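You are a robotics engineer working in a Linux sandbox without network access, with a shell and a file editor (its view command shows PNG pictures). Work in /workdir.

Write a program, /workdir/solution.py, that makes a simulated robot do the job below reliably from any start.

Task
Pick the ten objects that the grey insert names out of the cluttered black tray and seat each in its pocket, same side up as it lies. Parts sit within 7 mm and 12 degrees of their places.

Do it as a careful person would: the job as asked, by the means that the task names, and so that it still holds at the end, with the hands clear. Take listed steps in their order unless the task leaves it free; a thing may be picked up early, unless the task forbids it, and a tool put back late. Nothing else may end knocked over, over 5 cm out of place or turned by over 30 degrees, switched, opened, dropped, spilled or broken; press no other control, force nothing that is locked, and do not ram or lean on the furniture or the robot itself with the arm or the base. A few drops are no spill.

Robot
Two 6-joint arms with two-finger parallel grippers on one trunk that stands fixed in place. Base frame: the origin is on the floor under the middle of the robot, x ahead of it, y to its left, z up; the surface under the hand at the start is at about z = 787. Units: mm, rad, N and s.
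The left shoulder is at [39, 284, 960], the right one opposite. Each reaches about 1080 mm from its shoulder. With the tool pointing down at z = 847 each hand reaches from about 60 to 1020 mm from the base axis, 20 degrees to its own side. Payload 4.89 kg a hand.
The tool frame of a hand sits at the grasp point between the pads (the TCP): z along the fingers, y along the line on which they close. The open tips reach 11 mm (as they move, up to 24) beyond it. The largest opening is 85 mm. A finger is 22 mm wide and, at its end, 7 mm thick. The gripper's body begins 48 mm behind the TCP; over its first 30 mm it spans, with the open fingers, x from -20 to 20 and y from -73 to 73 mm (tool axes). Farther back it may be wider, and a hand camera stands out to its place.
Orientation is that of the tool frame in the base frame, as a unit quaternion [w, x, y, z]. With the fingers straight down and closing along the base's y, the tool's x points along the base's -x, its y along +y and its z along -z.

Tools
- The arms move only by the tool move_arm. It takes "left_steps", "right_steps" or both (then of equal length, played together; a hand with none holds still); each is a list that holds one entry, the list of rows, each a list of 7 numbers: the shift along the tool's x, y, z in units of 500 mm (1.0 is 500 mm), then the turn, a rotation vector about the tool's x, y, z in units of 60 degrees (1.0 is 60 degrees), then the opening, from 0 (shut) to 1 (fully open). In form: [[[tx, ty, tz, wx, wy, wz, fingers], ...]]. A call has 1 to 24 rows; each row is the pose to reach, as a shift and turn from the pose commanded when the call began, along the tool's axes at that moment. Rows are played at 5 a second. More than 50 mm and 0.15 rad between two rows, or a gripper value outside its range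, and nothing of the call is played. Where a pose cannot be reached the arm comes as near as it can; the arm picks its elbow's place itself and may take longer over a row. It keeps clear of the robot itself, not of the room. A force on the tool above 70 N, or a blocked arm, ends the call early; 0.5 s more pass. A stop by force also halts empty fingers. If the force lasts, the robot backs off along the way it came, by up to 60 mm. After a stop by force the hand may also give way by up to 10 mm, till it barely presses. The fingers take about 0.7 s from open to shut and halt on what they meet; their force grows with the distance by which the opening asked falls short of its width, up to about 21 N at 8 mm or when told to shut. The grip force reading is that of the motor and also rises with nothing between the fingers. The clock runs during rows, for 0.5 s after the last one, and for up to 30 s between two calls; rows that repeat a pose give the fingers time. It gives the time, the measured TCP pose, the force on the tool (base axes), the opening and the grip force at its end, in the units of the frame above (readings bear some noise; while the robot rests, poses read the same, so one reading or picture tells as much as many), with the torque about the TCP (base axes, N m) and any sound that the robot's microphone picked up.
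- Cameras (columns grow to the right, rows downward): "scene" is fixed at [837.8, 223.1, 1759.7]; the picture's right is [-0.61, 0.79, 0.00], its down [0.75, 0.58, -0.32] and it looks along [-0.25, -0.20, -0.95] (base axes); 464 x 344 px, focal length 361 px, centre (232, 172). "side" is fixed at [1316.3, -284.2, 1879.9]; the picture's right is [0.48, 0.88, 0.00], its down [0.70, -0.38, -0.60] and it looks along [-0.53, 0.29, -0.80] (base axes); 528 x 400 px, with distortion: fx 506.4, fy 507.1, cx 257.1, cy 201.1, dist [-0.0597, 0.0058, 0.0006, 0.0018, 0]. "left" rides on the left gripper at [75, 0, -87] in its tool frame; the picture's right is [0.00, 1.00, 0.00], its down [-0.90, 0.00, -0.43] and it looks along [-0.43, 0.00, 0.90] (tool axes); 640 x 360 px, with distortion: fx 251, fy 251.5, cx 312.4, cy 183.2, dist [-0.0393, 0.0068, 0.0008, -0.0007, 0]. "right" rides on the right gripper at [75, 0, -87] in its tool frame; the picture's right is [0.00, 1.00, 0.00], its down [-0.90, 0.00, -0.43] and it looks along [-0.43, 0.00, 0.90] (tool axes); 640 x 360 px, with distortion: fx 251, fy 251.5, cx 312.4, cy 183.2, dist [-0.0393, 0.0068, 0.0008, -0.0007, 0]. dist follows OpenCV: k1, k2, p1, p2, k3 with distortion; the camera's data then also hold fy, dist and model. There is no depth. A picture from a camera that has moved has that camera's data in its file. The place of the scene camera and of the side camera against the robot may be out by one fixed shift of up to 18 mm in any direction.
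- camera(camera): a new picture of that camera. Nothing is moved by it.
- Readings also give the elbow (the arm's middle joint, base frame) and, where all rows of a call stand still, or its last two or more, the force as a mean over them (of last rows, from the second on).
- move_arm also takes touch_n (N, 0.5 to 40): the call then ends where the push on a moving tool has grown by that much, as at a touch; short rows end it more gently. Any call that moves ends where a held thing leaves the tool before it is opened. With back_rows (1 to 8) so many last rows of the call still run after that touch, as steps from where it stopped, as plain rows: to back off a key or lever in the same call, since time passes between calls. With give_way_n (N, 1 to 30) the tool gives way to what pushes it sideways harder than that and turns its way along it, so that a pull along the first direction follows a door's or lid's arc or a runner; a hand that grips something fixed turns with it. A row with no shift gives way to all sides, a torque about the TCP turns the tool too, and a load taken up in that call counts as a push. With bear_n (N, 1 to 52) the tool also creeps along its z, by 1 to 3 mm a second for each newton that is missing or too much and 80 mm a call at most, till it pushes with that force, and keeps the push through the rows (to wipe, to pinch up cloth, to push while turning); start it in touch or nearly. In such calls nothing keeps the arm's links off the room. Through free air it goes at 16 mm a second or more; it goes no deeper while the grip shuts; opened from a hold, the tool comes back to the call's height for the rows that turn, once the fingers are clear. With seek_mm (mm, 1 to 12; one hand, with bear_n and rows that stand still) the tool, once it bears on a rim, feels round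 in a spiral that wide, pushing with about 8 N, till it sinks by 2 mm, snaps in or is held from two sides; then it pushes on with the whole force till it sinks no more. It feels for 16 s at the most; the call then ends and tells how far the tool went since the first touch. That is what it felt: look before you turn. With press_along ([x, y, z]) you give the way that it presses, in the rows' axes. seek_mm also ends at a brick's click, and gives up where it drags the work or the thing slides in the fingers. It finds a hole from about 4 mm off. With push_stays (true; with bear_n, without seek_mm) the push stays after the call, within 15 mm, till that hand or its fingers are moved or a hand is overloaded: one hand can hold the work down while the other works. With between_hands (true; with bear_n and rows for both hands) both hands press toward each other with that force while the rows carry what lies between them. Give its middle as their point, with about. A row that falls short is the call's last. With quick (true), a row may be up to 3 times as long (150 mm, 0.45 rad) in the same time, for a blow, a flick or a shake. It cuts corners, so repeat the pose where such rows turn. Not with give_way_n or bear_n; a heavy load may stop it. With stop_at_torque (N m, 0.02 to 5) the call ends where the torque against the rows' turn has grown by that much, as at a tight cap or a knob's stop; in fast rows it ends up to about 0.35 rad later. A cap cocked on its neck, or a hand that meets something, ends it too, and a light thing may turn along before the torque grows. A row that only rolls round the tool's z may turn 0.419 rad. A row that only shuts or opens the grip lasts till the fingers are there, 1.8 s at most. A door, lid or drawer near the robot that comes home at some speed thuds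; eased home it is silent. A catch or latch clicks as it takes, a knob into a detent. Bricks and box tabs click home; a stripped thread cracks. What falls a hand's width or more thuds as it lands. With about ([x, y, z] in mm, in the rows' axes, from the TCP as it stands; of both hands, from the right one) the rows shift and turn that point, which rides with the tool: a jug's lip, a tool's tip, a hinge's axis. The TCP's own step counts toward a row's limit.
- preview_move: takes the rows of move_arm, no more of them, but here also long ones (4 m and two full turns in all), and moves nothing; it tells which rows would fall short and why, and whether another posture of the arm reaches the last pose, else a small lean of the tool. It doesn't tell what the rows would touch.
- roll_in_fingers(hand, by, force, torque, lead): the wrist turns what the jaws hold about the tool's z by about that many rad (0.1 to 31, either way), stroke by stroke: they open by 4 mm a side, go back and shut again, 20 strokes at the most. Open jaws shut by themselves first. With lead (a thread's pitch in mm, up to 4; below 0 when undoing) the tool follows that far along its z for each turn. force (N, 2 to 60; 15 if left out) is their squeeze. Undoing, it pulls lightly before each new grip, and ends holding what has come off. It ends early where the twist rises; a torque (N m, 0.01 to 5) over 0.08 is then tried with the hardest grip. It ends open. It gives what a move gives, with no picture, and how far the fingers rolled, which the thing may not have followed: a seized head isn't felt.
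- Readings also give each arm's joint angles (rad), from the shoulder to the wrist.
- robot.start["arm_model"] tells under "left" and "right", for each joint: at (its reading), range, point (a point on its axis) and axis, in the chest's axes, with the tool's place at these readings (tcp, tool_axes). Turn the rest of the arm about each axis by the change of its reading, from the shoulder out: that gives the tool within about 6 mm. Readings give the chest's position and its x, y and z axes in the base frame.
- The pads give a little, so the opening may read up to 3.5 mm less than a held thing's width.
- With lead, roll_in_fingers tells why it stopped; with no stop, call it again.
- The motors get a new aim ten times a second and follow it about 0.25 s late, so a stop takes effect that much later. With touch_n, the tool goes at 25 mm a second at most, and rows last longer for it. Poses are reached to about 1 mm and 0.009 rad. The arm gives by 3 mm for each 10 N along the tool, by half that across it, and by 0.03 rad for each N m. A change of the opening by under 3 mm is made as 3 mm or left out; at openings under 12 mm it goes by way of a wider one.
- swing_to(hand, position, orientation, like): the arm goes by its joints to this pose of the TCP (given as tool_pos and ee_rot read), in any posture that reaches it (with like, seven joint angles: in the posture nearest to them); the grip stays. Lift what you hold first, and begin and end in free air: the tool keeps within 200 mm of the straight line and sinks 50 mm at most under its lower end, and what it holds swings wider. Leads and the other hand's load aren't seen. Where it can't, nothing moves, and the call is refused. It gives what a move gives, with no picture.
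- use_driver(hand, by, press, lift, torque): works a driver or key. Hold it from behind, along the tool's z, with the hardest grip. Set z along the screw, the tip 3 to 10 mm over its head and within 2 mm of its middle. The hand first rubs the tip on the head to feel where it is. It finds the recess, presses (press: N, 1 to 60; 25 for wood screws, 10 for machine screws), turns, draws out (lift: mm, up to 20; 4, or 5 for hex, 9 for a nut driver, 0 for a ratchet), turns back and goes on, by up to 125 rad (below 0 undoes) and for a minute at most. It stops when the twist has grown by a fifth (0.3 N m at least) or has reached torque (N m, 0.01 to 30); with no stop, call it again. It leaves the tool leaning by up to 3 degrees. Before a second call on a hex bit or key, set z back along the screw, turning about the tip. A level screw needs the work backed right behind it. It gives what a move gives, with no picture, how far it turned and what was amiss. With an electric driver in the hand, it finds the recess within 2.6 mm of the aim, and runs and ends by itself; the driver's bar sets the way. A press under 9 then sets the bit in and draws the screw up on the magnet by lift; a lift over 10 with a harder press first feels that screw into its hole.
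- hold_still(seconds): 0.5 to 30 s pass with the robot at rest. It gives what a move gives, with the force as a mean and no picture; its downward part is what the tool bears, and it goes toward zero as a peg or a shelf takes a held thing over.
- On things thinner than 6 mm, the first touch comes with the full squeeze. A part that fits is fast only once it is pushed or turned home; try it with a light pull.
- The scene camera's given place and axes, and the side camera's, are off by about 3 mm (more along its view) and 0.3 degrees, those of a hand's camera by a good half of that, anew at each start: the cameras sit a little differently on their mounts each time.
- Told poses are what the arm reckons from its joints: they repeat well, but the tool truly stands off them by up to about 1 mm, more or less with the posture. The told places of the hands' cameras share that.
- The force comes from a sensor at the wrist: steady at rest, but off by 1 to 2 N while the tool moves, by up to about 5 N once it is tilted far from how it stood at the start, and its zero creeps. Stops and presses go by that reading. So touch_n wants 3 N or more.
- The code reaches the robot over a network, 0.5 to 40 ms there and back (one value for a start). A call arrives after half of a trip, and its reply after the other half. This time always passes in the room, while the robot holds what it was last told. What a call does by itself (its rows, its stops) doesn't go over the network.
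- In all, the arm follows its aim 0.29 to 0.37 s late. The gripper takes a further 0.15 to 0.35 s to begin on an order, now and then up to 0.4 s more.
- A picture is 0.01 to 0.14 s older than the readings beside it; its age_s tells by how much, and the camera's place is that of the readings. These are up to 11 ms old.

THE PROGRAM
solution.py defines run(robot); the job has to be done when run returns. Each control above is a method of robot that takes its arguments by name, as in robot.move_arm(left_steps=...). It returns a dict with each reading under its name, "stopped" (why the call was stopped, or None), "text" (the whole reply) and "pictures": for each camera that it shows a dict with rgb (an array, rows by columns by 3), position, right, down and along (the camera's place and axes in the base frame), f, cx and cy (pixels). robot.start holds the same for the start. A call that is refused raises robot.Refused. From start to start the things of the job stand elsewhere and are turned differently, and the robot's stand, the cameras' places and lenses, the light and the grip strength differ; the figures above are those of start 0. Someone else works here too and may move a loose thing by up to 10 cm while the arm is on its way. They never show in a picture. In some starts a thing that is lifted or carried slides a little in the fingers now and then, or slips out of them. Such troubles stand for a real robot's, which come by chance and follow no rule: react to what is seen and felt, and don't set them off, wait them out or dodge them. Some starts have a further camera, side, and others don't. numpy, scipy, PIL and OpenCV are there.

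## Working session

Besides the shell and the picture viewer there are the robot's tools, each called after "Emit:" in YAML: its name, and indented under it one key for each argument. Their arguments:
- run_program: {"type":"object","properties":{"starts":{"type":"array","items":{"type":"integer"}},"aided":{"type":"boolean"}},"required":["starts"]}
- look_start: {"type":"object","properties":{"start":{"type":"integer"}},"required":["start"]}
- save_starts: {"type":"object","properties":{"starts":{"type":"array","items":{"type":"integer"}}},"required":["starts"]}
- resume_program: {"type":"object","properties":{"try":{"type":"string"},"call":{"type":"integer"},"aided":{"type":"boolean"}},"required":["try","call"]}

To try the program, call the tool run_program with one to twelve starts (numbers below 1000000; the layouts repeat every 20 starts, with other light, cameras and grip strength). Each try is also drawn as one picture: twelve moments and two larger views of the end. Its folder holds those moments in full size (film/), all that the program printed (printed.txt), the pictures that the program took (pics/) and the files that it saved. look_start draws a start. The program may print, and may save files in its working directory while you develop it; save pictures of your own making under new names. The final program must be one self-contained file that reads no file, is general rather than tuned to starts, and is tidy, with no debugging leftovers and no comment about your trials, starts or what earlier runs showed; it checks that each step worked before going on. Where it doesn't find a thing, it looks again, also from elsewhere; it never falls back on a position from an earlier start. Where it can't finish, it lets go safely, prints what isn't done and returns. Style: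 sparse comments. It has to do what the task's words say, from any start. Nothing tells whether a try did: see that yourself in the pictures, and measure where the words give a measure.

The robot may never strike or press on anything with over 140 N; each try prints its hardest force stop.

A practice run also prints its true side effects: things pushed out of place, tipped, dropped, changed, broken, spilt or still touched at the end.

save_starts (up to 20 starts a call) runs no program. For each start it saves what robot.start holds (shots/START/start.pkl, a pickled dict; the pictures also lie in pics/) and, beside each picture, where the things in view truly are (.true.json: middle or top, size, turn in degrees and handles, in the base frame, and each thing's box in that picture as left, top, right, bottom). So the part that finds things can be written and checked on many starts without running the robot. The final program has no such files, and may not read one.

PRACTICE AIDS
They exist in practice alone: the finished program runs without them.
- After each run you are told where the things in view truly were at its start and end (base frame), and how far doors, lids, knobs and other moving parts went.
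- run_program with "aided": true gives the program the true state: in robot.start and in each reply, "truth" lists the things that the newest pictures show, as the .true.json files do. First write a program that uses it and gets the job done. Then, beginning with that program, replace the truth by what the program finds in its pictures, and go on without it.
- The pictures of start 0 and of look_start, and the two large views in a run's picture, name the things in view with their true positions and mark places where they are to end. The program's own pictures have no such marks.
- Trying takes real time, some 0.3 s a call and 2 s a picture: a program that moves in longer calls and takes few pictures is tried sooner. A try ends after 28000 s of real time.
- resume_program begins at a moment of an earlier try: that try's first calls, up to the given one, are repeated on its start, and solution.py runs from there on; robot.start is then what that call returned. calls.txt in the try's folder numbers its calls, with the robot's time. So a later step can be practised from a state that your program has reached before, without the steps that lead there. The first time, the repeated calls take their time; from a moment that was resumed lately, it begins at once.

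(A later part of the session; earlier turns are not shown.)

```bash
cd /workdir; cut -c1-230 runs/008_start9/log.txt
```

```text
OUT insert s0.55 [788.7 285.2 819.    0.   -0.    0.4]
OUT tray s0.47 [ 821.9 -103.5  862.    -0.     0.    -0.6]
   #1 4s r park<use n10 [399.6, -539.8, 1119.9] w85.3 g0.1 F[0.0, -0.2, 0.3]  right joints allow a turn about the tool's z of: [3.665, -2.269]
   #2 6s l travel<look n9 [777.9, 285.8, 1101.8] w85.3 g0.1 F[0.9, 0.6, -1.0]  left joints allow a turn about the tool's z of: [2.967, -2.967]
OUT insert s0.97 [790.  268.9 819.    0.   -0.    0.1]
   #4 10s l park<use n12 [399.4, 539.0, 1120.6] w85.3 g0.0 F[0.0, -0.5, -0.1]  left joints allow a turn about the tool's z of: [2.269, -3.665]
   #5 13s r travel<calibrate n14 [409.7, -150.4, 939.1] w85.3 g0.1 F[-0.8, -0.8, 1.4]  right joints allow a turn about the tool's z of: [2.793, -3.316]
OUT fingers s0.88 [ 403.  -150.8  937.6   -0.3  115.2   -0.1]
CAL right True [ 0.7  0.3 -4.1 -0.1 -0.1  0. ]
   #7 16s r travel<look n10 [743.4, -182.0, 1050.6] w85.3 g0.2 F[-0.3, -0.3, 0.6]  right joints allow a turn about the tool's z of: [2.793, -3.142]
   #9 18s r travel<look n5 [824.1, -204.5, 1050.4] w85.3 g0.1 F[-0.2, -0.4, 0.2]  right joints allow a turn about the tool's z of: [2.967, -3.142]
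   #11 22s r park<use n15 [398.6, -538.7, 1116.9] w85.3 g0.0 F[0.2, -0.2, 0.3]  right joints allow a turn about the tool's z of: [3.665, -2.269]
   #12 25s l travel<calibrate n14 [410.0, 150.7, 940.6] w85.3 g0.0 F[-0.6, -0.2, -0.5]  left joints allow a turn about the tool's z of: [3.316, -2.793]
OUT fingers s0.88 [402.9 151.  941.5  -0.2 115.2   0.2]
CAL left True [-0.8 -0.1 -2.2 -0.  -0.   0.1]
   #14 28s l travel<look n11 [713.0, -14.1, 1052.7] w85.3 g0.1 F[0.1, 0.3, -1.2]  left joints allow a turn about the tool's z of: [3.316, -2.618]
   #16 30s l travel<look n5 [827.1, 6.7, 1050.5] w85.3 g0.1 F[0.4, 0.6, 0.0]  left joints allow a turn about the tool's z of: [3.316, -2.618]
OUT tray s0.55 [ 823.8 -111.8  862.     0.    -0.    -0.3]
SEARCH figure v[8, 10, 15, 17] s0.91 [ 689.7 -120.4  802.8   -0.     0.    -3.1] 2.2s TRUE [688.0, -120.0, 824.0] yaw -93.0 tilt 0 z [803.0, 844.0]
SEARCH hook pack v[8, 10, 15, 17] s0.63 [ 801.3 -207.1  803.    -0.    -0.   -29.1] 3.1s TRUE [790.0, -206.0, 821.0] yaw -119.0 tilt 0 z [803.0, 838.0]
SEARCH hex v[8, 10, 15, 17] s0.90 [667.8  30.6 803.    0.    0.   30. ] 0.4s TRUE [667.0, 31.0, 820.0] yaw 0.0 tilt 0 z [803.0, 837.0]
SEARCH spool v[8, 10, 15, 17] s0.82 [667.7 -32.5 803.   -0.    0.    0. ] 0.1s TRUE [667.0, -32.0, 821.0] yaw -90.0 tilt 0 z [803.0, 839.0]
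SEARCH step block v[8, 10, 15, 17] s0.87 [ 668.2 -201.3  803.    -0.     0.    -4.2] 1.1s TRUE [667.0, -200.0, 840.0] yaw -94.0 tilt 0 z [803.0, 878.0]
SEARCH statuette v[8, 10, 15, 17] s0.89 [854.   38.5 803.   -0.   -0.   -0.1] 1.4s TRUE [853.0, 39.0, 846.0] yaw -90.0 tilt 0 z [803.0, 890.0]
SEARCH connector v[8, 10, 15, 17] s0.87 [ 787.  -274.8  803.7    0.     0.    -0.3] 0.9s TRUE [787.0, -275.0, 828.0] yaw -90.0 tilt 0 z [803.0, 852.0]
SEARCH tape v[8, 10, 15, 17] s0.64 [ 738.4 -164.8  803.     0.    -0.     0. ] 0.9s TRUE [738.0, -164.0, 815.0] yaw -90.0 tilt 0 z [803.0, 827.0]
SEARCH cross v[8, 10, 15, 17] s0.91 [626.9  -0.8 803.    0.   -0.    0.1] 0.4s TRUE [626.0, 0.0, 818.0] yaw -90.0 tilt 0 z [803.0, 833.0]
SEARCH stamp v[8, 10, 15, 17] s0.82 [ 669.3 -252.   803.    -0.     0.    -0.6] 0.7s TRUE [661.0, -251.0, 821.0] yaw 89.0 tilt 92 z [802.0, 840.0]
=== spool call 17 real 43s
PLAN spool cost 0.3 left grip(0, 0, 30) tilt 8 yaw -15 op 47 side [0. 0. 0.] goal [939.9 361.2 803.    0.   -0.    0.1]
   #18 44s l travel<approach n7 [666.0, -33.1, 934.8] w47.3 g0.0 F[1.3, 0.9, 0.2]  left joints allow a turn about the tool's z of: [3.142, -2.793]
FIT refind spool v[19] s0.77 at [668.3 -32.8 821. ] [-0.  0.  0.] d[ 0.6 -0.3  0.  -0.  -0.   0. ] TRUE [667.0, -32.0, 821.0] yaw -90.0 tilt 0 z [803.0, 839.0]
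   #20 48s l feel<grasp n20 [667.2, -32.6, 844.9] w47.3 g0.2 F[0.0, 0.5, 0.3]  left joints allow a turn about the tool's z of: [3.142, -2.793]
   #21 50s l set_opening<grasp n3 [667.2, -32.6, 845.3] w31.3 g23.6 F[0.5, 0.2, 1.1]  left joints allow a turn about the tool's z of: [3.142, -2.793]
   #22 52s l transfer<seat n6 [667.1, -32.0, 945.7] w31.3 g24.2 F[0.5, 0.3, -1.3]  left joints allow a turn about the tool's z of: [3.142, -2.793]
   #23 56s l travel<deliver n13 [940.0, 361.1, 941.9] w31.3 g23.8 F[0.5, 0.4, -0.6]  left joints allow a turn about the tool's z of: [2.618, -3.316]
FIT in_hand spool v[24] s0.77 at [940.4 360.7 918.6] [-0.5 -0.2  0.2] d[-0.8 -0.   1.  -0.2 -0.   0. ] TRUE [940.0, 361.0, 918.0] yaw -90.0 tilt 1 z [900.0, 936.0]
OUT insert s0.97 [791.4 269.3 819.   -0.   -0.1  -0. ]
   #25 57s l lower<deliver n3 [940.9, 361.5, 874.6] w31.3 g24.1 F[1.0, 0.6, -0.4]  left joints allow a turn about the tool's z of: [2.618, -3.316]
   #26 59s l feel<lower n8 [940.8, 361.5, 848.4] w31.3 g23.5 F[0.0, 0.7, 0.8] stopped in row 8 (left hand): TOUCH; the commanded pose now lies on the row's line, as far along as the tool g left joints allow a turn about the tool's
   #27 61s l set_opening<let_go n3 [940.8, 361.5, 848.5] w41.2 g0.0 F[0.2, 1.0, 0.1]  left joints allow a turn about the tool's z of: [2.618, -3.316]
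   #28 63s l let_go<transfer n7 [941.1, 361.5, 934.2] w41.2 g0.0 F[0.2, 0.0, -0.1]  left joints allow a turn about the tool's z of: [2.618, -3.316]
FIT check spool v[29] s0.83 at [943.4 360.5 821.8] [-0.5 -0.8 -0. ] d[ 2.2 -0.9  0.6 -0.5 -0.7  0. ] TRUE [941.0, 361.0, 824.0] yaw -91.0 tilt 0 z [806.0, 842.0]
=== spool SEATED
=== cross call 29 real 73s
PLAN cross cost 0.4 left grip(0, 0, 25) tilt 8 yaw 0 op 47 side [0. 0. 0.] goal [941.4 279.2 803.2  -0.   -0.1  -0. ]
   #30 67s l travel<approach n13 [624.7, -0.5, 937.0] w47.3 g0.1 F[1.0, 0.2, -0.7]  left joints allow a turn about the tool's z of: [3.491, -2.443]
FIT refind cross v[31] s0.99 at [627.2  -0.9 818. ] [ 0.  -0.   0.1] d[ 0.3 -0.2  0.  -0.  -0.   0. ] TRUE [626.0, 0.0, 818.0] yaw -90.0 tilt 0 z [803.0, 833.0]
   #32 72s l feel<grasp n20 [625.4, -1.5, 842.5] w47.3 g0.0 F[0.7, 0.4, 0.1]  left joints allow a turn about the tool's z of: [3.491, -2.443]
   #33 73s l set_opening<grasp n3 [625.3, -1.6, 842.8] w31.9 g23.7 F[0.8, -0.1, 0.6]  left joints allow a turn about the tool's z of: [3.491, -2.443]
   #34 75s l transfer<seat n6 [625.3, -1.6, 943.6] w31.9 g23.0 F[0.6, 0.5, -0.2]  left joints allow a turn about the tool's z of: [3.491, -2.443]
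   #35 78s l travel<deliver n12 [938.8, 280.4, 941.5] w31.9 g23.5 F[0.8, -0.5, -0.4]  left joints allow a turn about the tool's z of: [2.967, -2.967]
FIT in_hand cross v[36] s0.98 at [939.7 280.3 917.5] [-0.1  0.8  0.2] d[-1.3 -0.   0.8 -0.   0.9 -0.1] TRUE [939.0, 280.0, 917.0] yaw -90.0 tilt 0 z [902.0, 932.0]
OUT insert s0.99 [791.  269.6 819.1  -0.   -0.1  -0.1]
   #37 80s l lower<deliver n3 [939.4, 279.4, 872.6] w31.9 g23.6 F[0.0, 0.8, -0.1]  left joints allow a turn about the tool's z of: [2.967, -2.967]
   #38 82s l feel<lower n7 [940.7, 279.3, 845.8] w31.9 g23.7 F[0.5, 1.1, 0.7] stopped in row 7 (left hand): TOUCH; the commanded pose now lies on the row's line, as far along as the tool g left joints allow a turn about the tool's
   #39 84s l set_opening<let_go n3 [940.7, 279.3, 845.9] w42.0 g0.0 F[0.4, 0.8, 0.0]  left joints allow a turn about the tool's z of: [2.967, -2.967]
   #40 86s l let_go<transfer n7 [940.2, 279.4, 934.9] w42.0 g0.0 F[1.0, 0.7, -0.3]  left joints allow a turn about the tool's z of: [2.967, -2.967]
FIT check cross v[41] s0.97 at [944.2 279.2 818.6] [-0.  -1.3 -0.5] d[ 3.5 -0.3  0.3  0.  -1.2 -0.4] TRUE [941.0, 279.0, 821.0] yaw -90.0 tilt 0 z [806.0, 836.0]
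=== cross SEATED
=== statuette call 41 real 95s
PLAN statuette cost 0.8 left grip(5, 0, 46) tilt 16 yaw -0 op 67 side [0. 0. 0.] goal [941.  171.4 803.4  -0.   -0.1  -0.1]
   #42 88s l travel<approach n8 [856.0, 38.1, 935.7] w66.7 g0.0 F[0.6, 1.2, -0.4]  left joints allow a turn about the tool's z of: [3.316, -2.618]
FIT refind statuette v[43] s0.90 at [854.2  38.4 846.6] [-0.  0. -0.] d[ 0.2 -0.1  0.  -0.   0.   0.1] TRUE [853.0, 39.0, 846.0] yaw -90.0 tilt 0 z [803.0, 890.0]
   #44 92s l feel<grasp n16 [855.8, 38.3, 861.2] w66.7 g0.0 F[0.4, 0.4, 0.2]  left joints allow a turn about the tool's z of: [3.316, -2.618]
   #45 95s l set_opening<grasp n3 [855.8, 38.3, 861.1] w52.8 g23.4 F[0.5, 0.6, 0.1]  left joints allow a turn about the tool's z of: [3.316, -2.618]
   #46 97s l transfer<seat n6 [856.1, 39.0, 961.6] w52.8 g23.7 F[1.2, 0.5, -0.7]  left joints allow a turn about the tool's z of: [3.316, -2.618]
   #47 98s l travel<deliver n6 [942.0, 171.7, 960.0] w52.8 g23.8 F[1.2, 0.3, -0.8]  left joints allow a turn about the tool's z of: [3.142, -2.793]
FIT in_hand statuette v[48] s0.74 at [940.3 171.6 945.6] [-0.6 -0.6 -0.1] d[-0.  -0.3  0.  -0.4 -0.4 -0.1] TRUE [939.0, 172.0, 945.0] yaw -90.0 tilt 1 z [902.0, 989.0]
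OUT insert s0.98 [791.2 269.2 819.1  -0.   -0.1  -0.1]
   #49 100s l lower<deliver n3 [942.7, 170.9, 891.2] w52.8 g23.6 F[1.1, 1.2, -0.8]  left joints allow a turn about the tool's z of: [3.142, -2.793]
   #50 102s l feel<lower n8 [942.8, 171.4, 864.3] w52.8 g24.1 F[1.2, 0.9, 0.5] stopped in row 8 (left hand): TOUCH; the commanded pose now lies on the row's line, as far along as the tool g left joints allow a turn about the tool'
   #51 104s l set_opening<let_go n3 [942.8, 171.4, 864.4] w62.9 g0.0 F[1.2, 0.9, 0.2]  left joints allow a turn about the tool's z of: [3.142, -2.793]
   #52 106s l let_go<transfer n7 [942.7, 171.4, 944.0] w62.9 g0.0 F[1.7, 0.3, -0.9]  left joints allow a turn about the tool's z of: [3.142, -2.793]
FIT check statuette v[53] s0.93 at [941.9 171.4 848.8] [-0.4 -0.1 -0.2] d[ 0.9  0.2  1.7 -0.3 -0.  -0.2] TRUE [940.0, 172.0, 849.0] yaw -90.0 tilt 0 z [806.0, 893.0]
=== statuette SEATED
=== hex call 53 real 113s
PLAN hex cost 0.4 left grip(0, 0, 26) tilt 0 yaw 0 op 46 side [0. 0. 0.] goal [871.2 261.1 803.3  -0.   -0.1  -0.1]
   #54 109s l travel<approach n9 [667.3, 31.0, 936.2] w45.5 g0.0 F[-0.5, 0.1, -0.6]  left joints allow a turn about the tool's z of: [3.316, -2.618]
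FIT refind hex v[55] s1.00 at [668.   30.3 820. ] [ 0.   0.  29.9] d[ 0.2 -0.3  0.  -0.   0.  -0.1] TRUE [667.0, 31.0, 820.0] yaw 0.0 tilt 0 z [803.0, 837.0]
   #56 114s l feel<grasp n20 [668.6, 29.8, 844.2] w45.5 g0.1 F[0.8, -0.5, 0.1]  left joints allow a turn about the tool's z of: [3.316, -2.618]
   #57 116s l set_opening<grasp n3 [668.5, 29.8, 844.3] w31.3 g24.0 F[0.6, -0.7, 0.7]  left joints allow a turn about the tool's z of: [3.316, -2.618]
   #58 118s l transfer<seat n6 [667.9, 30.0, 944.6] w31.3 g23.6 F[0.5, -0.6, -1.2]  left joints allow a turn about the tool's z of: [3.316, -2.618]
   #59 120s l travel<deliver n9 [871.8, 260.7, 943.7] w31.3 g23.7 F[-0.5, -0.2, -0.9]  left joints allow a turn about the tool's z of: [2.443, -3.491]
FIT in_hand hex v[60] s0.89 at [871.4 260.9 920. ] [-0.3 -0.4 -0.1] d[-0.1 -0.   0.6 -0.2 -0.3 -0.1] TRUE [871.0, 261.0, 920.0] yaw -31.0 tilt 0 z [903.0, 937.0]
OUT insert s0.96 [791.  269.2 819.1  -0.1  -0.1   0.1]
   #61 122s l lower<deliver n3 [872.3, 260.2, 874.3] w31.3 g23.3 F[0.5, 0.0, -0.2]  left joints allow a turn about the tool's z of: [2.443, -3.491]
   #62 124s l feel<lower n8 [871.8, 261.5, 847.0] w31.3 g24.2 F[-0.2, -0.2, 0.5] stopped in row 8 (left hand): TOUCH; the commanded pose now lies on the row's line, as far along as the tool g left joints allow a turn about the too
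   #63 126s l set_opening<let_go n3 [871.8, 261.5, 847.0] w41.2 g0.1 F[-0.5, -0.4, -0.3]  left joints allow a turn about the tool's z of: [2.443, -3.491]
   #64 128s l let_go<transfer n7 [871.5, 261.4, 934.9] w41.2 g0.0 F[0.6, 0.0, -0.3]  left joints allow a turn about the tool's z of: [2.443, -3.491]
FIT check hex v[65] s0.93 at [872.2 260.8 820.6] [-1.1 -1.1 -0.8] d[ 1.5 -0.8  0.2 -1.  -1.  -0.9] TRUE [870.0, 262.0, 823.0] yaw -31.0 tilt 0 z [806.0, 840.0]
=== hex SEATED
=== step block call 65 real 133s
PLAN step block cost 0.4 left grip(3, 0, 58) tilt 8 yaw -4 op 48 side [0. 0. 0.] goal [660.9 308.9 802.8  -0.1  -0.1   0.1]
   #66 131s l travel<approach n14 [670.3, -202.0, 943.1] w48.1 g0.0 F[1.1, 0.6, -0.1]  left joints allow a turn about the tool's z of: [3.491, -2.443]
FIT refind step block v[67] s0.81 at [ 667.8 -200.7  840.5] [-0.  -0.  -3.8] d[-0.5  0.6 -0.  -0.  -0.   0.4] TRUE [667.0, -200.0, 840.0] yaw -94.0 tilt 0 z [803.0, 878.0]
   #68 135s l feel<grasp n15 [669.6, -200.6, 873.8] w48.1 g0.0 F[0.4, -0.5, 0.3]  left joints allow a turn about the tool's z of: [3.665, -2.443]
   #69 137s l set_opening<grasp n3 [669.6, -200.5, 873.7] w32.8 g23.4 F[0.4, -0.5, 0.3]  left joints allow a turn about the tool's z of: [3.665, -2.443]
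   #70 139s l transfer<seat n6 [669.7, -200.9, 974.5] w32.8 g23.8 F[0.5, 0.8, -0.9]  left joints allow a turn about the tool's z of: [3.665, -2.443]
   #71 142s l travel<deliver n14 [661.6, 309.6, 972.5] w32.8 g23.6 F[0.7, -0.7, -0.9]  left joints allow a turn about the tool's z of: [2.967, -2.967]
FIT in_hand step block v[72] s0.88 at [659.5 309.4 939.6] [-0.3 -1.   0.3] d[ 0.7 -0.3  0.3 -0.2 -1.1 -0.1] TRUE [658.0, 310.0, 939.0] yaw -90.0 tilt 0 z [901.0, 977.0]
OUT insert s0.97 [791.7 269.3 819.2  -0.1  -0.1   0.1]
   #73 144s l lower<deliver n3 [663.9, 308.1, 903.7] w32.8 g23.4 F[1.2, 0.7, 0.0]  left joints allow a turn about the tool's z of: [2.967, -2.967]
   #74 146s l feel<lower n8 [664.1, 309.9, 877.6] w32.8 g23.4 F[0.3, 0.1, 0.7] stopped in row 8 (left hand): TOUCH; the commanded pose now lies on the row's line, as far along as the tool g left joints allow a turn about the tool'
   #75 148s l set_opening<let_go n3 [664.1, 309.9, 877.6] w43.2 g0.0 F[0.2, 0.3, 0.1]  left joints allow a turn about the tool's z of: [2.967, -2.967]
   #76 150s l let_go<transfer n7 [664.4, 310.2, 957.9] w43.2 g0.1 F[1.2, 0.1, -0.8]  left joints allow a turn about the tool's z of: [2.967, -2.967]
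FIT check step block v[77] s0.83 at [661.9 309.8 841.2] [-0.2  0.7 -0.6] d[-0.2  0.5  0.7 -0.1  0.8 -0.6] TRUE [660.0, 310.0, 843.0] yaw -90.0 tilt 0 z [806.0, 881.0]
=== step block SEATED
=== stamp call 77 real 153s
PLAN stamp cost 1.9 left grip(2, 0, 29) tilt 16 yaw -1 op 71 side [0. 0. 0.] goal [823.8 171.3 803.4  -0.1  -0.1   0.1]
   #78 154s l travel<approach n15 [669.3, -252.4, 933.8] w71.3 g0.1 F[1.1, 1.2, -0.4]  left joints allow a turn about the tool's z of: [3.665, -2.269]
FIT refind stamp v[79] s0.86 at [ 669.2 -252.3  821. ] [-0.  -0.  -1.1] d[-0.4 -0.2  0.   0.  -0.  -0.5] TRUE [661.0, -251.0, 821.0] yaw 89.0 tilt 92 z [802.0, 840.0]
   #80 159s l feel<grasp n19 [667.6, -252.0, 845.1] w71.3 g0.0 F[1.0, 0.6, 0.2]  left joints allow a turn about the tool's z of: [3.665, -2.269]
   #81 161s l set_opening<grasp n3 [667.6, -252.1, 845.2] w60.0 g24.0 F[1.5, 0.6, 2.7]  left joints allow a turn about the tool's z of: [3.665, -2.269]
   #82 162s l transfer<seat n6 [667.7, -252.3, 945.8] w60.0 g23.5 F[0.9, 0.4, -1.1]  left joints allow a turn about the tool's z of: [3.665, -2.269]
   #83 166s l travel<deliver n13 [824.0, 171.8, 943.5] w60.0 g24.0 F[0.9, 0.3, -0.8]  left joints allow a turn about the tool's z of: [3.142, -2.793]
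FIT in_hand stamp v[84] s0.51 at [825.8 171.7 919.2] [-0.2 -0.5 -0.2] d[ 0.5 -0.  -0.1 -0.1 -0.3 -0.2] TRUE [817.0, 172.0, 919.0] yaw 90.0 tilt 92 z [900.0, 939.0]
FIT in_hand stamp v[84] s0.50 at [825.9 171.7 919.1] [-0.2 -0.5 -0.2] d[-1.5 -0.   6.5 -0.1 -0.2 -0.2] TRUE [817.0, 172.0, 919.0] yaw 90.0 tilt 92 z [900.0, 939.0]
FIT in_hand stamp v[84] s0.51 at [825.8 171.7 919.1] [-0.2 -0.4 -0.2] d[  7.7  -0.    1.1  -0.1 -15.2  -0.2] TRUE [817.0, 172.0, 919.0] yaw 90.0 tilt 92 z [900.0, 939.0]
FIT in_hand stamp v[84] s0.22 at [831.8 171.6 911.6] [ -0.2 -17.5   0. ] d[ 2.6 -0.2 -4.6 -0.1 -2.3  0. ] TRUE [817.0, 172.0, 919.0] yaw 90.0 tilt 92 z [900.0, 939.0]
FIT in_hand stamp v[84] s0.05 at [824.8 172.  920.2] [ 0.1 21.7 -0.2] d[ 7.3  0.3  0.   0.2 -8.1 -0.2] TRUE [817.0, 172.0, 919.0] yaw 90.0 tilt 92 z [900.0, 939.0]
FIT in_hand stamp v[84] s0.15 at [834.8 171.9 916.3] [ -0.  -32.9  -0.2] d[ 2.2  0.2 -0.8  0.1 -2.7 -0.1] TRUE [817.0, 172.0, 919.0] yaw 90.0 tilt 92 z [900.0, 939.0]
OUT insert s0.97 [791.1 269.4 819.2  -0.1  -0.1   0. ]
   #85 167s l lower<deliver n3 [821.2, 170.5, 875.3] w60.0 g23.6 F[0.6, 1.4, -0.1]  left joints allow a turn about the tool's z of: [3.142, -2.793]
   #86 170s l feel<lower n7 [822.2, 171.5, 848.6] w60.0 g23.8 F[0.8, 0.4, 0.9] stopped in row 7 (left hand): TOUCH; the commanded pose now lies on the row's line, as far along as the tool g left joints allow a turn about the tool'
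   #87 171s l set_opening<let_go n3 [822.2, 171.5, 848.6] w69.9 g0.0 F[0.7, 0.4, 0.4]  left joints allow a turn about the tool's z of: [3.142, -2.793]
   #88 174s l let_go<transfer n7 [821.7, 171.8, 934.5] w69.9 g0.0 F[0.8, 0.4, -0.5]  left joints allow a turn about the tool's z of: [3.142, -2.793]
FIT check stamp v[89] s0.80 at [824.4 171.3 822.5] [-0.1 -1.6  0.1] d[ 1.5 -0.1  1.2 -0.  -1.5  0.1] TRUE [815.0, 172.0, 824.0] yaw 90.0 tilt 92 z [805.0, 843.0]
=== stamp SEATED
=== figure call 89 real 173s
PLAN figure cost 0.5 left grip(-10, 0, 24) tilt 0 yaw -3 op 77 side [0. 0. 0.] goal [679.1 197.4 803.1  -0.1  -0.1   0. ]
   #90 176s l travel<approach n10 [679.2, -120.1, 936.3] w77.1 g0.0 F[0.7, 0.3, -0.2]  left joints allow a turn about the tool's z of: [3.491, -2.443]
FIT refind figure v[91] s0.84 at [ 689.7 -120.4  823.8] [ 0.  0. -3.] d[-0.1 -0.   0.   0.   0.   0. ] TRUE [688.0, -120.0, 824.0] yaw -93.0 tilt 0 z [803.0, 844.0]
   #92 181s l feel<grasp n21 [680.1, -119.3, 838.4] w77.1 g0.1 F[0.8, 0.3, -0.1]  left joints allow a turn about the tool's z of: [3.491, -2.443]
   #93 183s l set_opening<grasp n3 [680.1, -119.2, 838.6] w67.3 g23.5 F[0.6, 0.4, -0.3]  left joints allow a turn about the tool's z of: [3.491, -2.443]
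   #94 185s l transfer<seat n6 [679.9, -119.3, 919.4] w46.1 g1.8 F[0.6, 0.2, -0.3] stopped in row 5 (left hand): the held thing left the tool; the commanded pose is now the measured one left joints allow a turn about the tool's z 
   #95 186s l set_opening<transfer n3 [680.0, -119.3, 919.4] w0.0 g19.6 F[0.3, 0.5, -0.4]  left joints allow a turn about the tool's z of: [3.491, -2.443]
figure: stopped in row 5 (left hand): the held thing left the tool; the commanded pose is now the measured one
   #96 187s l travel<look n1 [679.9, -119.4, 935.1] w0.0 g18.7 F[0.8, 0.8, -0.1]  left joints allow a turn about the tool's z of: [3.491, -2.443]
   #97 189s l travel<look n5 [713.8, -88.4, 979.5] w85.3 g0.1 F[0.5, -0.4, -0.6]  left joints allow a turn about the tool's z of: [3.491, -2.618]
   #99 191s l travel<look n6 [674.8, -146.8, 984.1] w85.3 g0.0 F[0.6, -0.2, -1.0]  left joints allow a turn about the tool's z of: [3.665, -2.269]
SEARCH figure v[98, 100] s0.88 [ 684.3 -120.1  803.5   -0.3    0.4   -1.4] 1.4s TRUE [683.0, -119.0, 824.0] yaw -91.0 tilt 0 z [803.0, 845.0]
PLAN figure cost 0.5 left grip(-10, 0, 24) tilt 0 yaw -1 op 77 side [0. 0. 0.] goal [679.1 197.4 803.1  -0.1  -0.1   0. ]
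   #101 194s l travel<approach n5 [673.9, -119.3, 934.7] w77.1 g0.2 F[0.6, -0.1, -0.5]  left joints allow a turn about the tool's z of: [3.491, -2.443]
FIT refind figure v[102] s0.85 at [ 684.2 -119.9  824.4] [-0.3  0.4 -1.4] d[-0.4  0.1  0.   0.   0.  -0.1] TRUE [683.0, -119.0, 824.0] yaw -91.0 tilt 0 z [803.0, 845.0]
   #103 199s l feel<grasp n21 [674.5, -119.3, 839.1] w77.1 g0.0 F[0.6, 0.1, -0.1]  left joints allow a turn about the tool's z of: [3.491, -2.443]
   #104 201s l set_opening<grasp n3 [674.3, -119.5, 839.1] w67.3 g24.0 F[0.8, 0.2, 0.2]  left joints allow a turn about the tool's z of: [3.491, -2.443]
   #105 203s l transfer<seat n6 [674.3, -119.7, 939.2] w67.3 g24.3 F[0.5, 0.3, -1.0]  left joints allow a turn about the tool's z of: [3.491, -2.443]
   #106 206s l travel<deliver n10 [669.8, 197.2, 937.0] w64.7 g23.3 F[0.4, -0.1, -0.9]  left joints allow a turn about the tool's z of: [3.142, -2.793]
FIT in_hand figure v[107] s0.70 at [679.2 197.9 919.1] [-0.5 -0.9  1.3] d[-0.3  0.7 -3.3 -0.4 -0.9  1.6] TRUE [678.0, 199.0, 919.0] yaw -89.0 tilt 5 z [892.0, 946.0]
OUT insert s0.91 [791.1 269.3 819.2  -0.1  -0.1   0. ]
   #108 207s l lower<deliver n3 [669.9, 196.7, 872.0] w64.7 g23.9 F[0.7, 0.5, -0.1]  left joints allow a turn about the tool's z of: [3.142, -2.793]
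   #109 209s l feel<lower n8 [670.2, 196.8, 846.8] w64.7 g23.4 F[0.6, 0.4, 0.4] stopped in row 8 (left hand): TOUCH; the commanded pose now lies on the row's line, as far along as the tool g left joints allow a turn about the tool
   #110 211s l set_opening<let_go n3 [670.2, 196.8, 846.8] w74.8 g0.1 F[0.3, 0.4, -0.4]  left joints allow a turn about the tool's z of: [3.142, -2.793]
   #111 213s l let_go<transfer n7 [670.3, 196.8, 935.3] w74.8 g0.0 F[1.1, -0.1, -0.8]  left joints allow a turn about the tool's z of: [3.142, -2.793]
FIT check figure v[112] s0.79 at [679.3 196.2 826.8] [-0.1  0.2 -1. ] d[-0.  -1.   2.7 -0.   0.3 -1. ] TRUE [678.0, 197.0, 827.0] yaw -91.0 tilt 0 z [806.0, 848.0]
=== figure SEATED
=== tape call 112 real 212s
PLAN tape cost 1.4 left grip(6, 0, 15) tilt 8 yaw -30 op 60 side [-16.6   6.9   0. ] goal [796.1 261.2 803.3  -0.1  -0.1   0. ]
   #113 217s l travel<approach n11 [731.8, -161.1, 935.3] w59.7 g0.0 F[1.4, 1.3, 0.0]  left joints allow a turn about the tool's z of: [2.967, -2.967]
FIT refind tape v[114] s0.99 at [ 738.8 -165.3  815. ] [-0. -0.  0.] d[ 0.4 -0.5 -0.  -0.  -0.   0. ] TRUE [738.0, -164.0, 815.0] yaw -90.0 tilt 0 z [803.0, 827.0]
   #115 222s l feel<grasp n22 [732.6, -161.1, 833.5] w59.7 g0.1 F[0.2, 0.6, 0.5]  left joints allow a turn about the tool's z of: [2.967, -2.967]
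   #116 224s l set_opening<grasp n3 [732.6, -161.1, 833.4] w44.4 g23.9 F[-0.1, 0.5, 0.7]  left joints allow a turn about the tool's z of: [2.967, -2.967]
   #117 226s l transfer<seat n5 [716.1, -154.1, 836.1] w44.4 g24.1 F[0.6, 0.1, -0.3]  left joints allow a turn about the tool's z of: [2.967, -2.967]
   #118 227s l transfer<seat n6 [715.2, -154.4, 934.1] w44.4 g23.7 F[0.3, 1.5, -0.1]  left joints allow a turn about the tool's z of: [2.967, -2.967]
   #119 230s l travel<deliver n12 [789.2, 264.8, 933.4] w44.4 g22.8 F[0.9, 0.0, -0.6]  left joints allow a turn about the tool's z of: [2.443, -3.491]
FIT in_hand tape v[120] s0.88 at [795.  261.7 915.3] [-0.5 -1.3  0.2] d[-0.4  0.3  0.3 -0.7 -1.1  0. ] TRUE [795.0, 262.0, 914.0] yaw -90.0 tilt 1 z [902.0, 927.0]
OUT insert s0.92 [791.2 269.1 819.3  -0.1  -0.1   0.1]
   #121 232s l lower<deliver n3 [791.1, 264.5, 864.0] w44.4 g22.7 F[1.0, -0.3, 0.0]  left joints allow a turn about the tool's z of: [2.443, -3.491]
   #122 234s l feel<lower n6 [790.4, 263.4, 842.3] w44.4 g22.9 F[0.6, 0.2, 1.5]  left joints allow a turn about the tool's z of: [2.443, -3.491]
   #123 236s l set_opening<let_go n3 [790.3, 263.4, 841.2] w54.5 g0.1 F[0.9, 0.2, 0.0]  left joints allow a turn about the tool's z of: [2.443, -3.491]
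   #124 238s l let_go<transfer n7 [790.3, 263.5, 935.4] w54.5 g0.0 F[0.0, 0.8, -0.7]  left joints allow a turn about the tool's z of: [2.443, -3.491]
FIT check tape v[125] s0.68 at [796.9 257.5 815.5] [-0.1 -0.1  0.1] d[ 0.7 -3.6  0.2  0.   0.   0. ] TRUE [794.0, 259.0, 818.0] yaw -91.0 tilt 0 z [806.0, 830.0]
=== tape SEATED
real 236s calls 125
```

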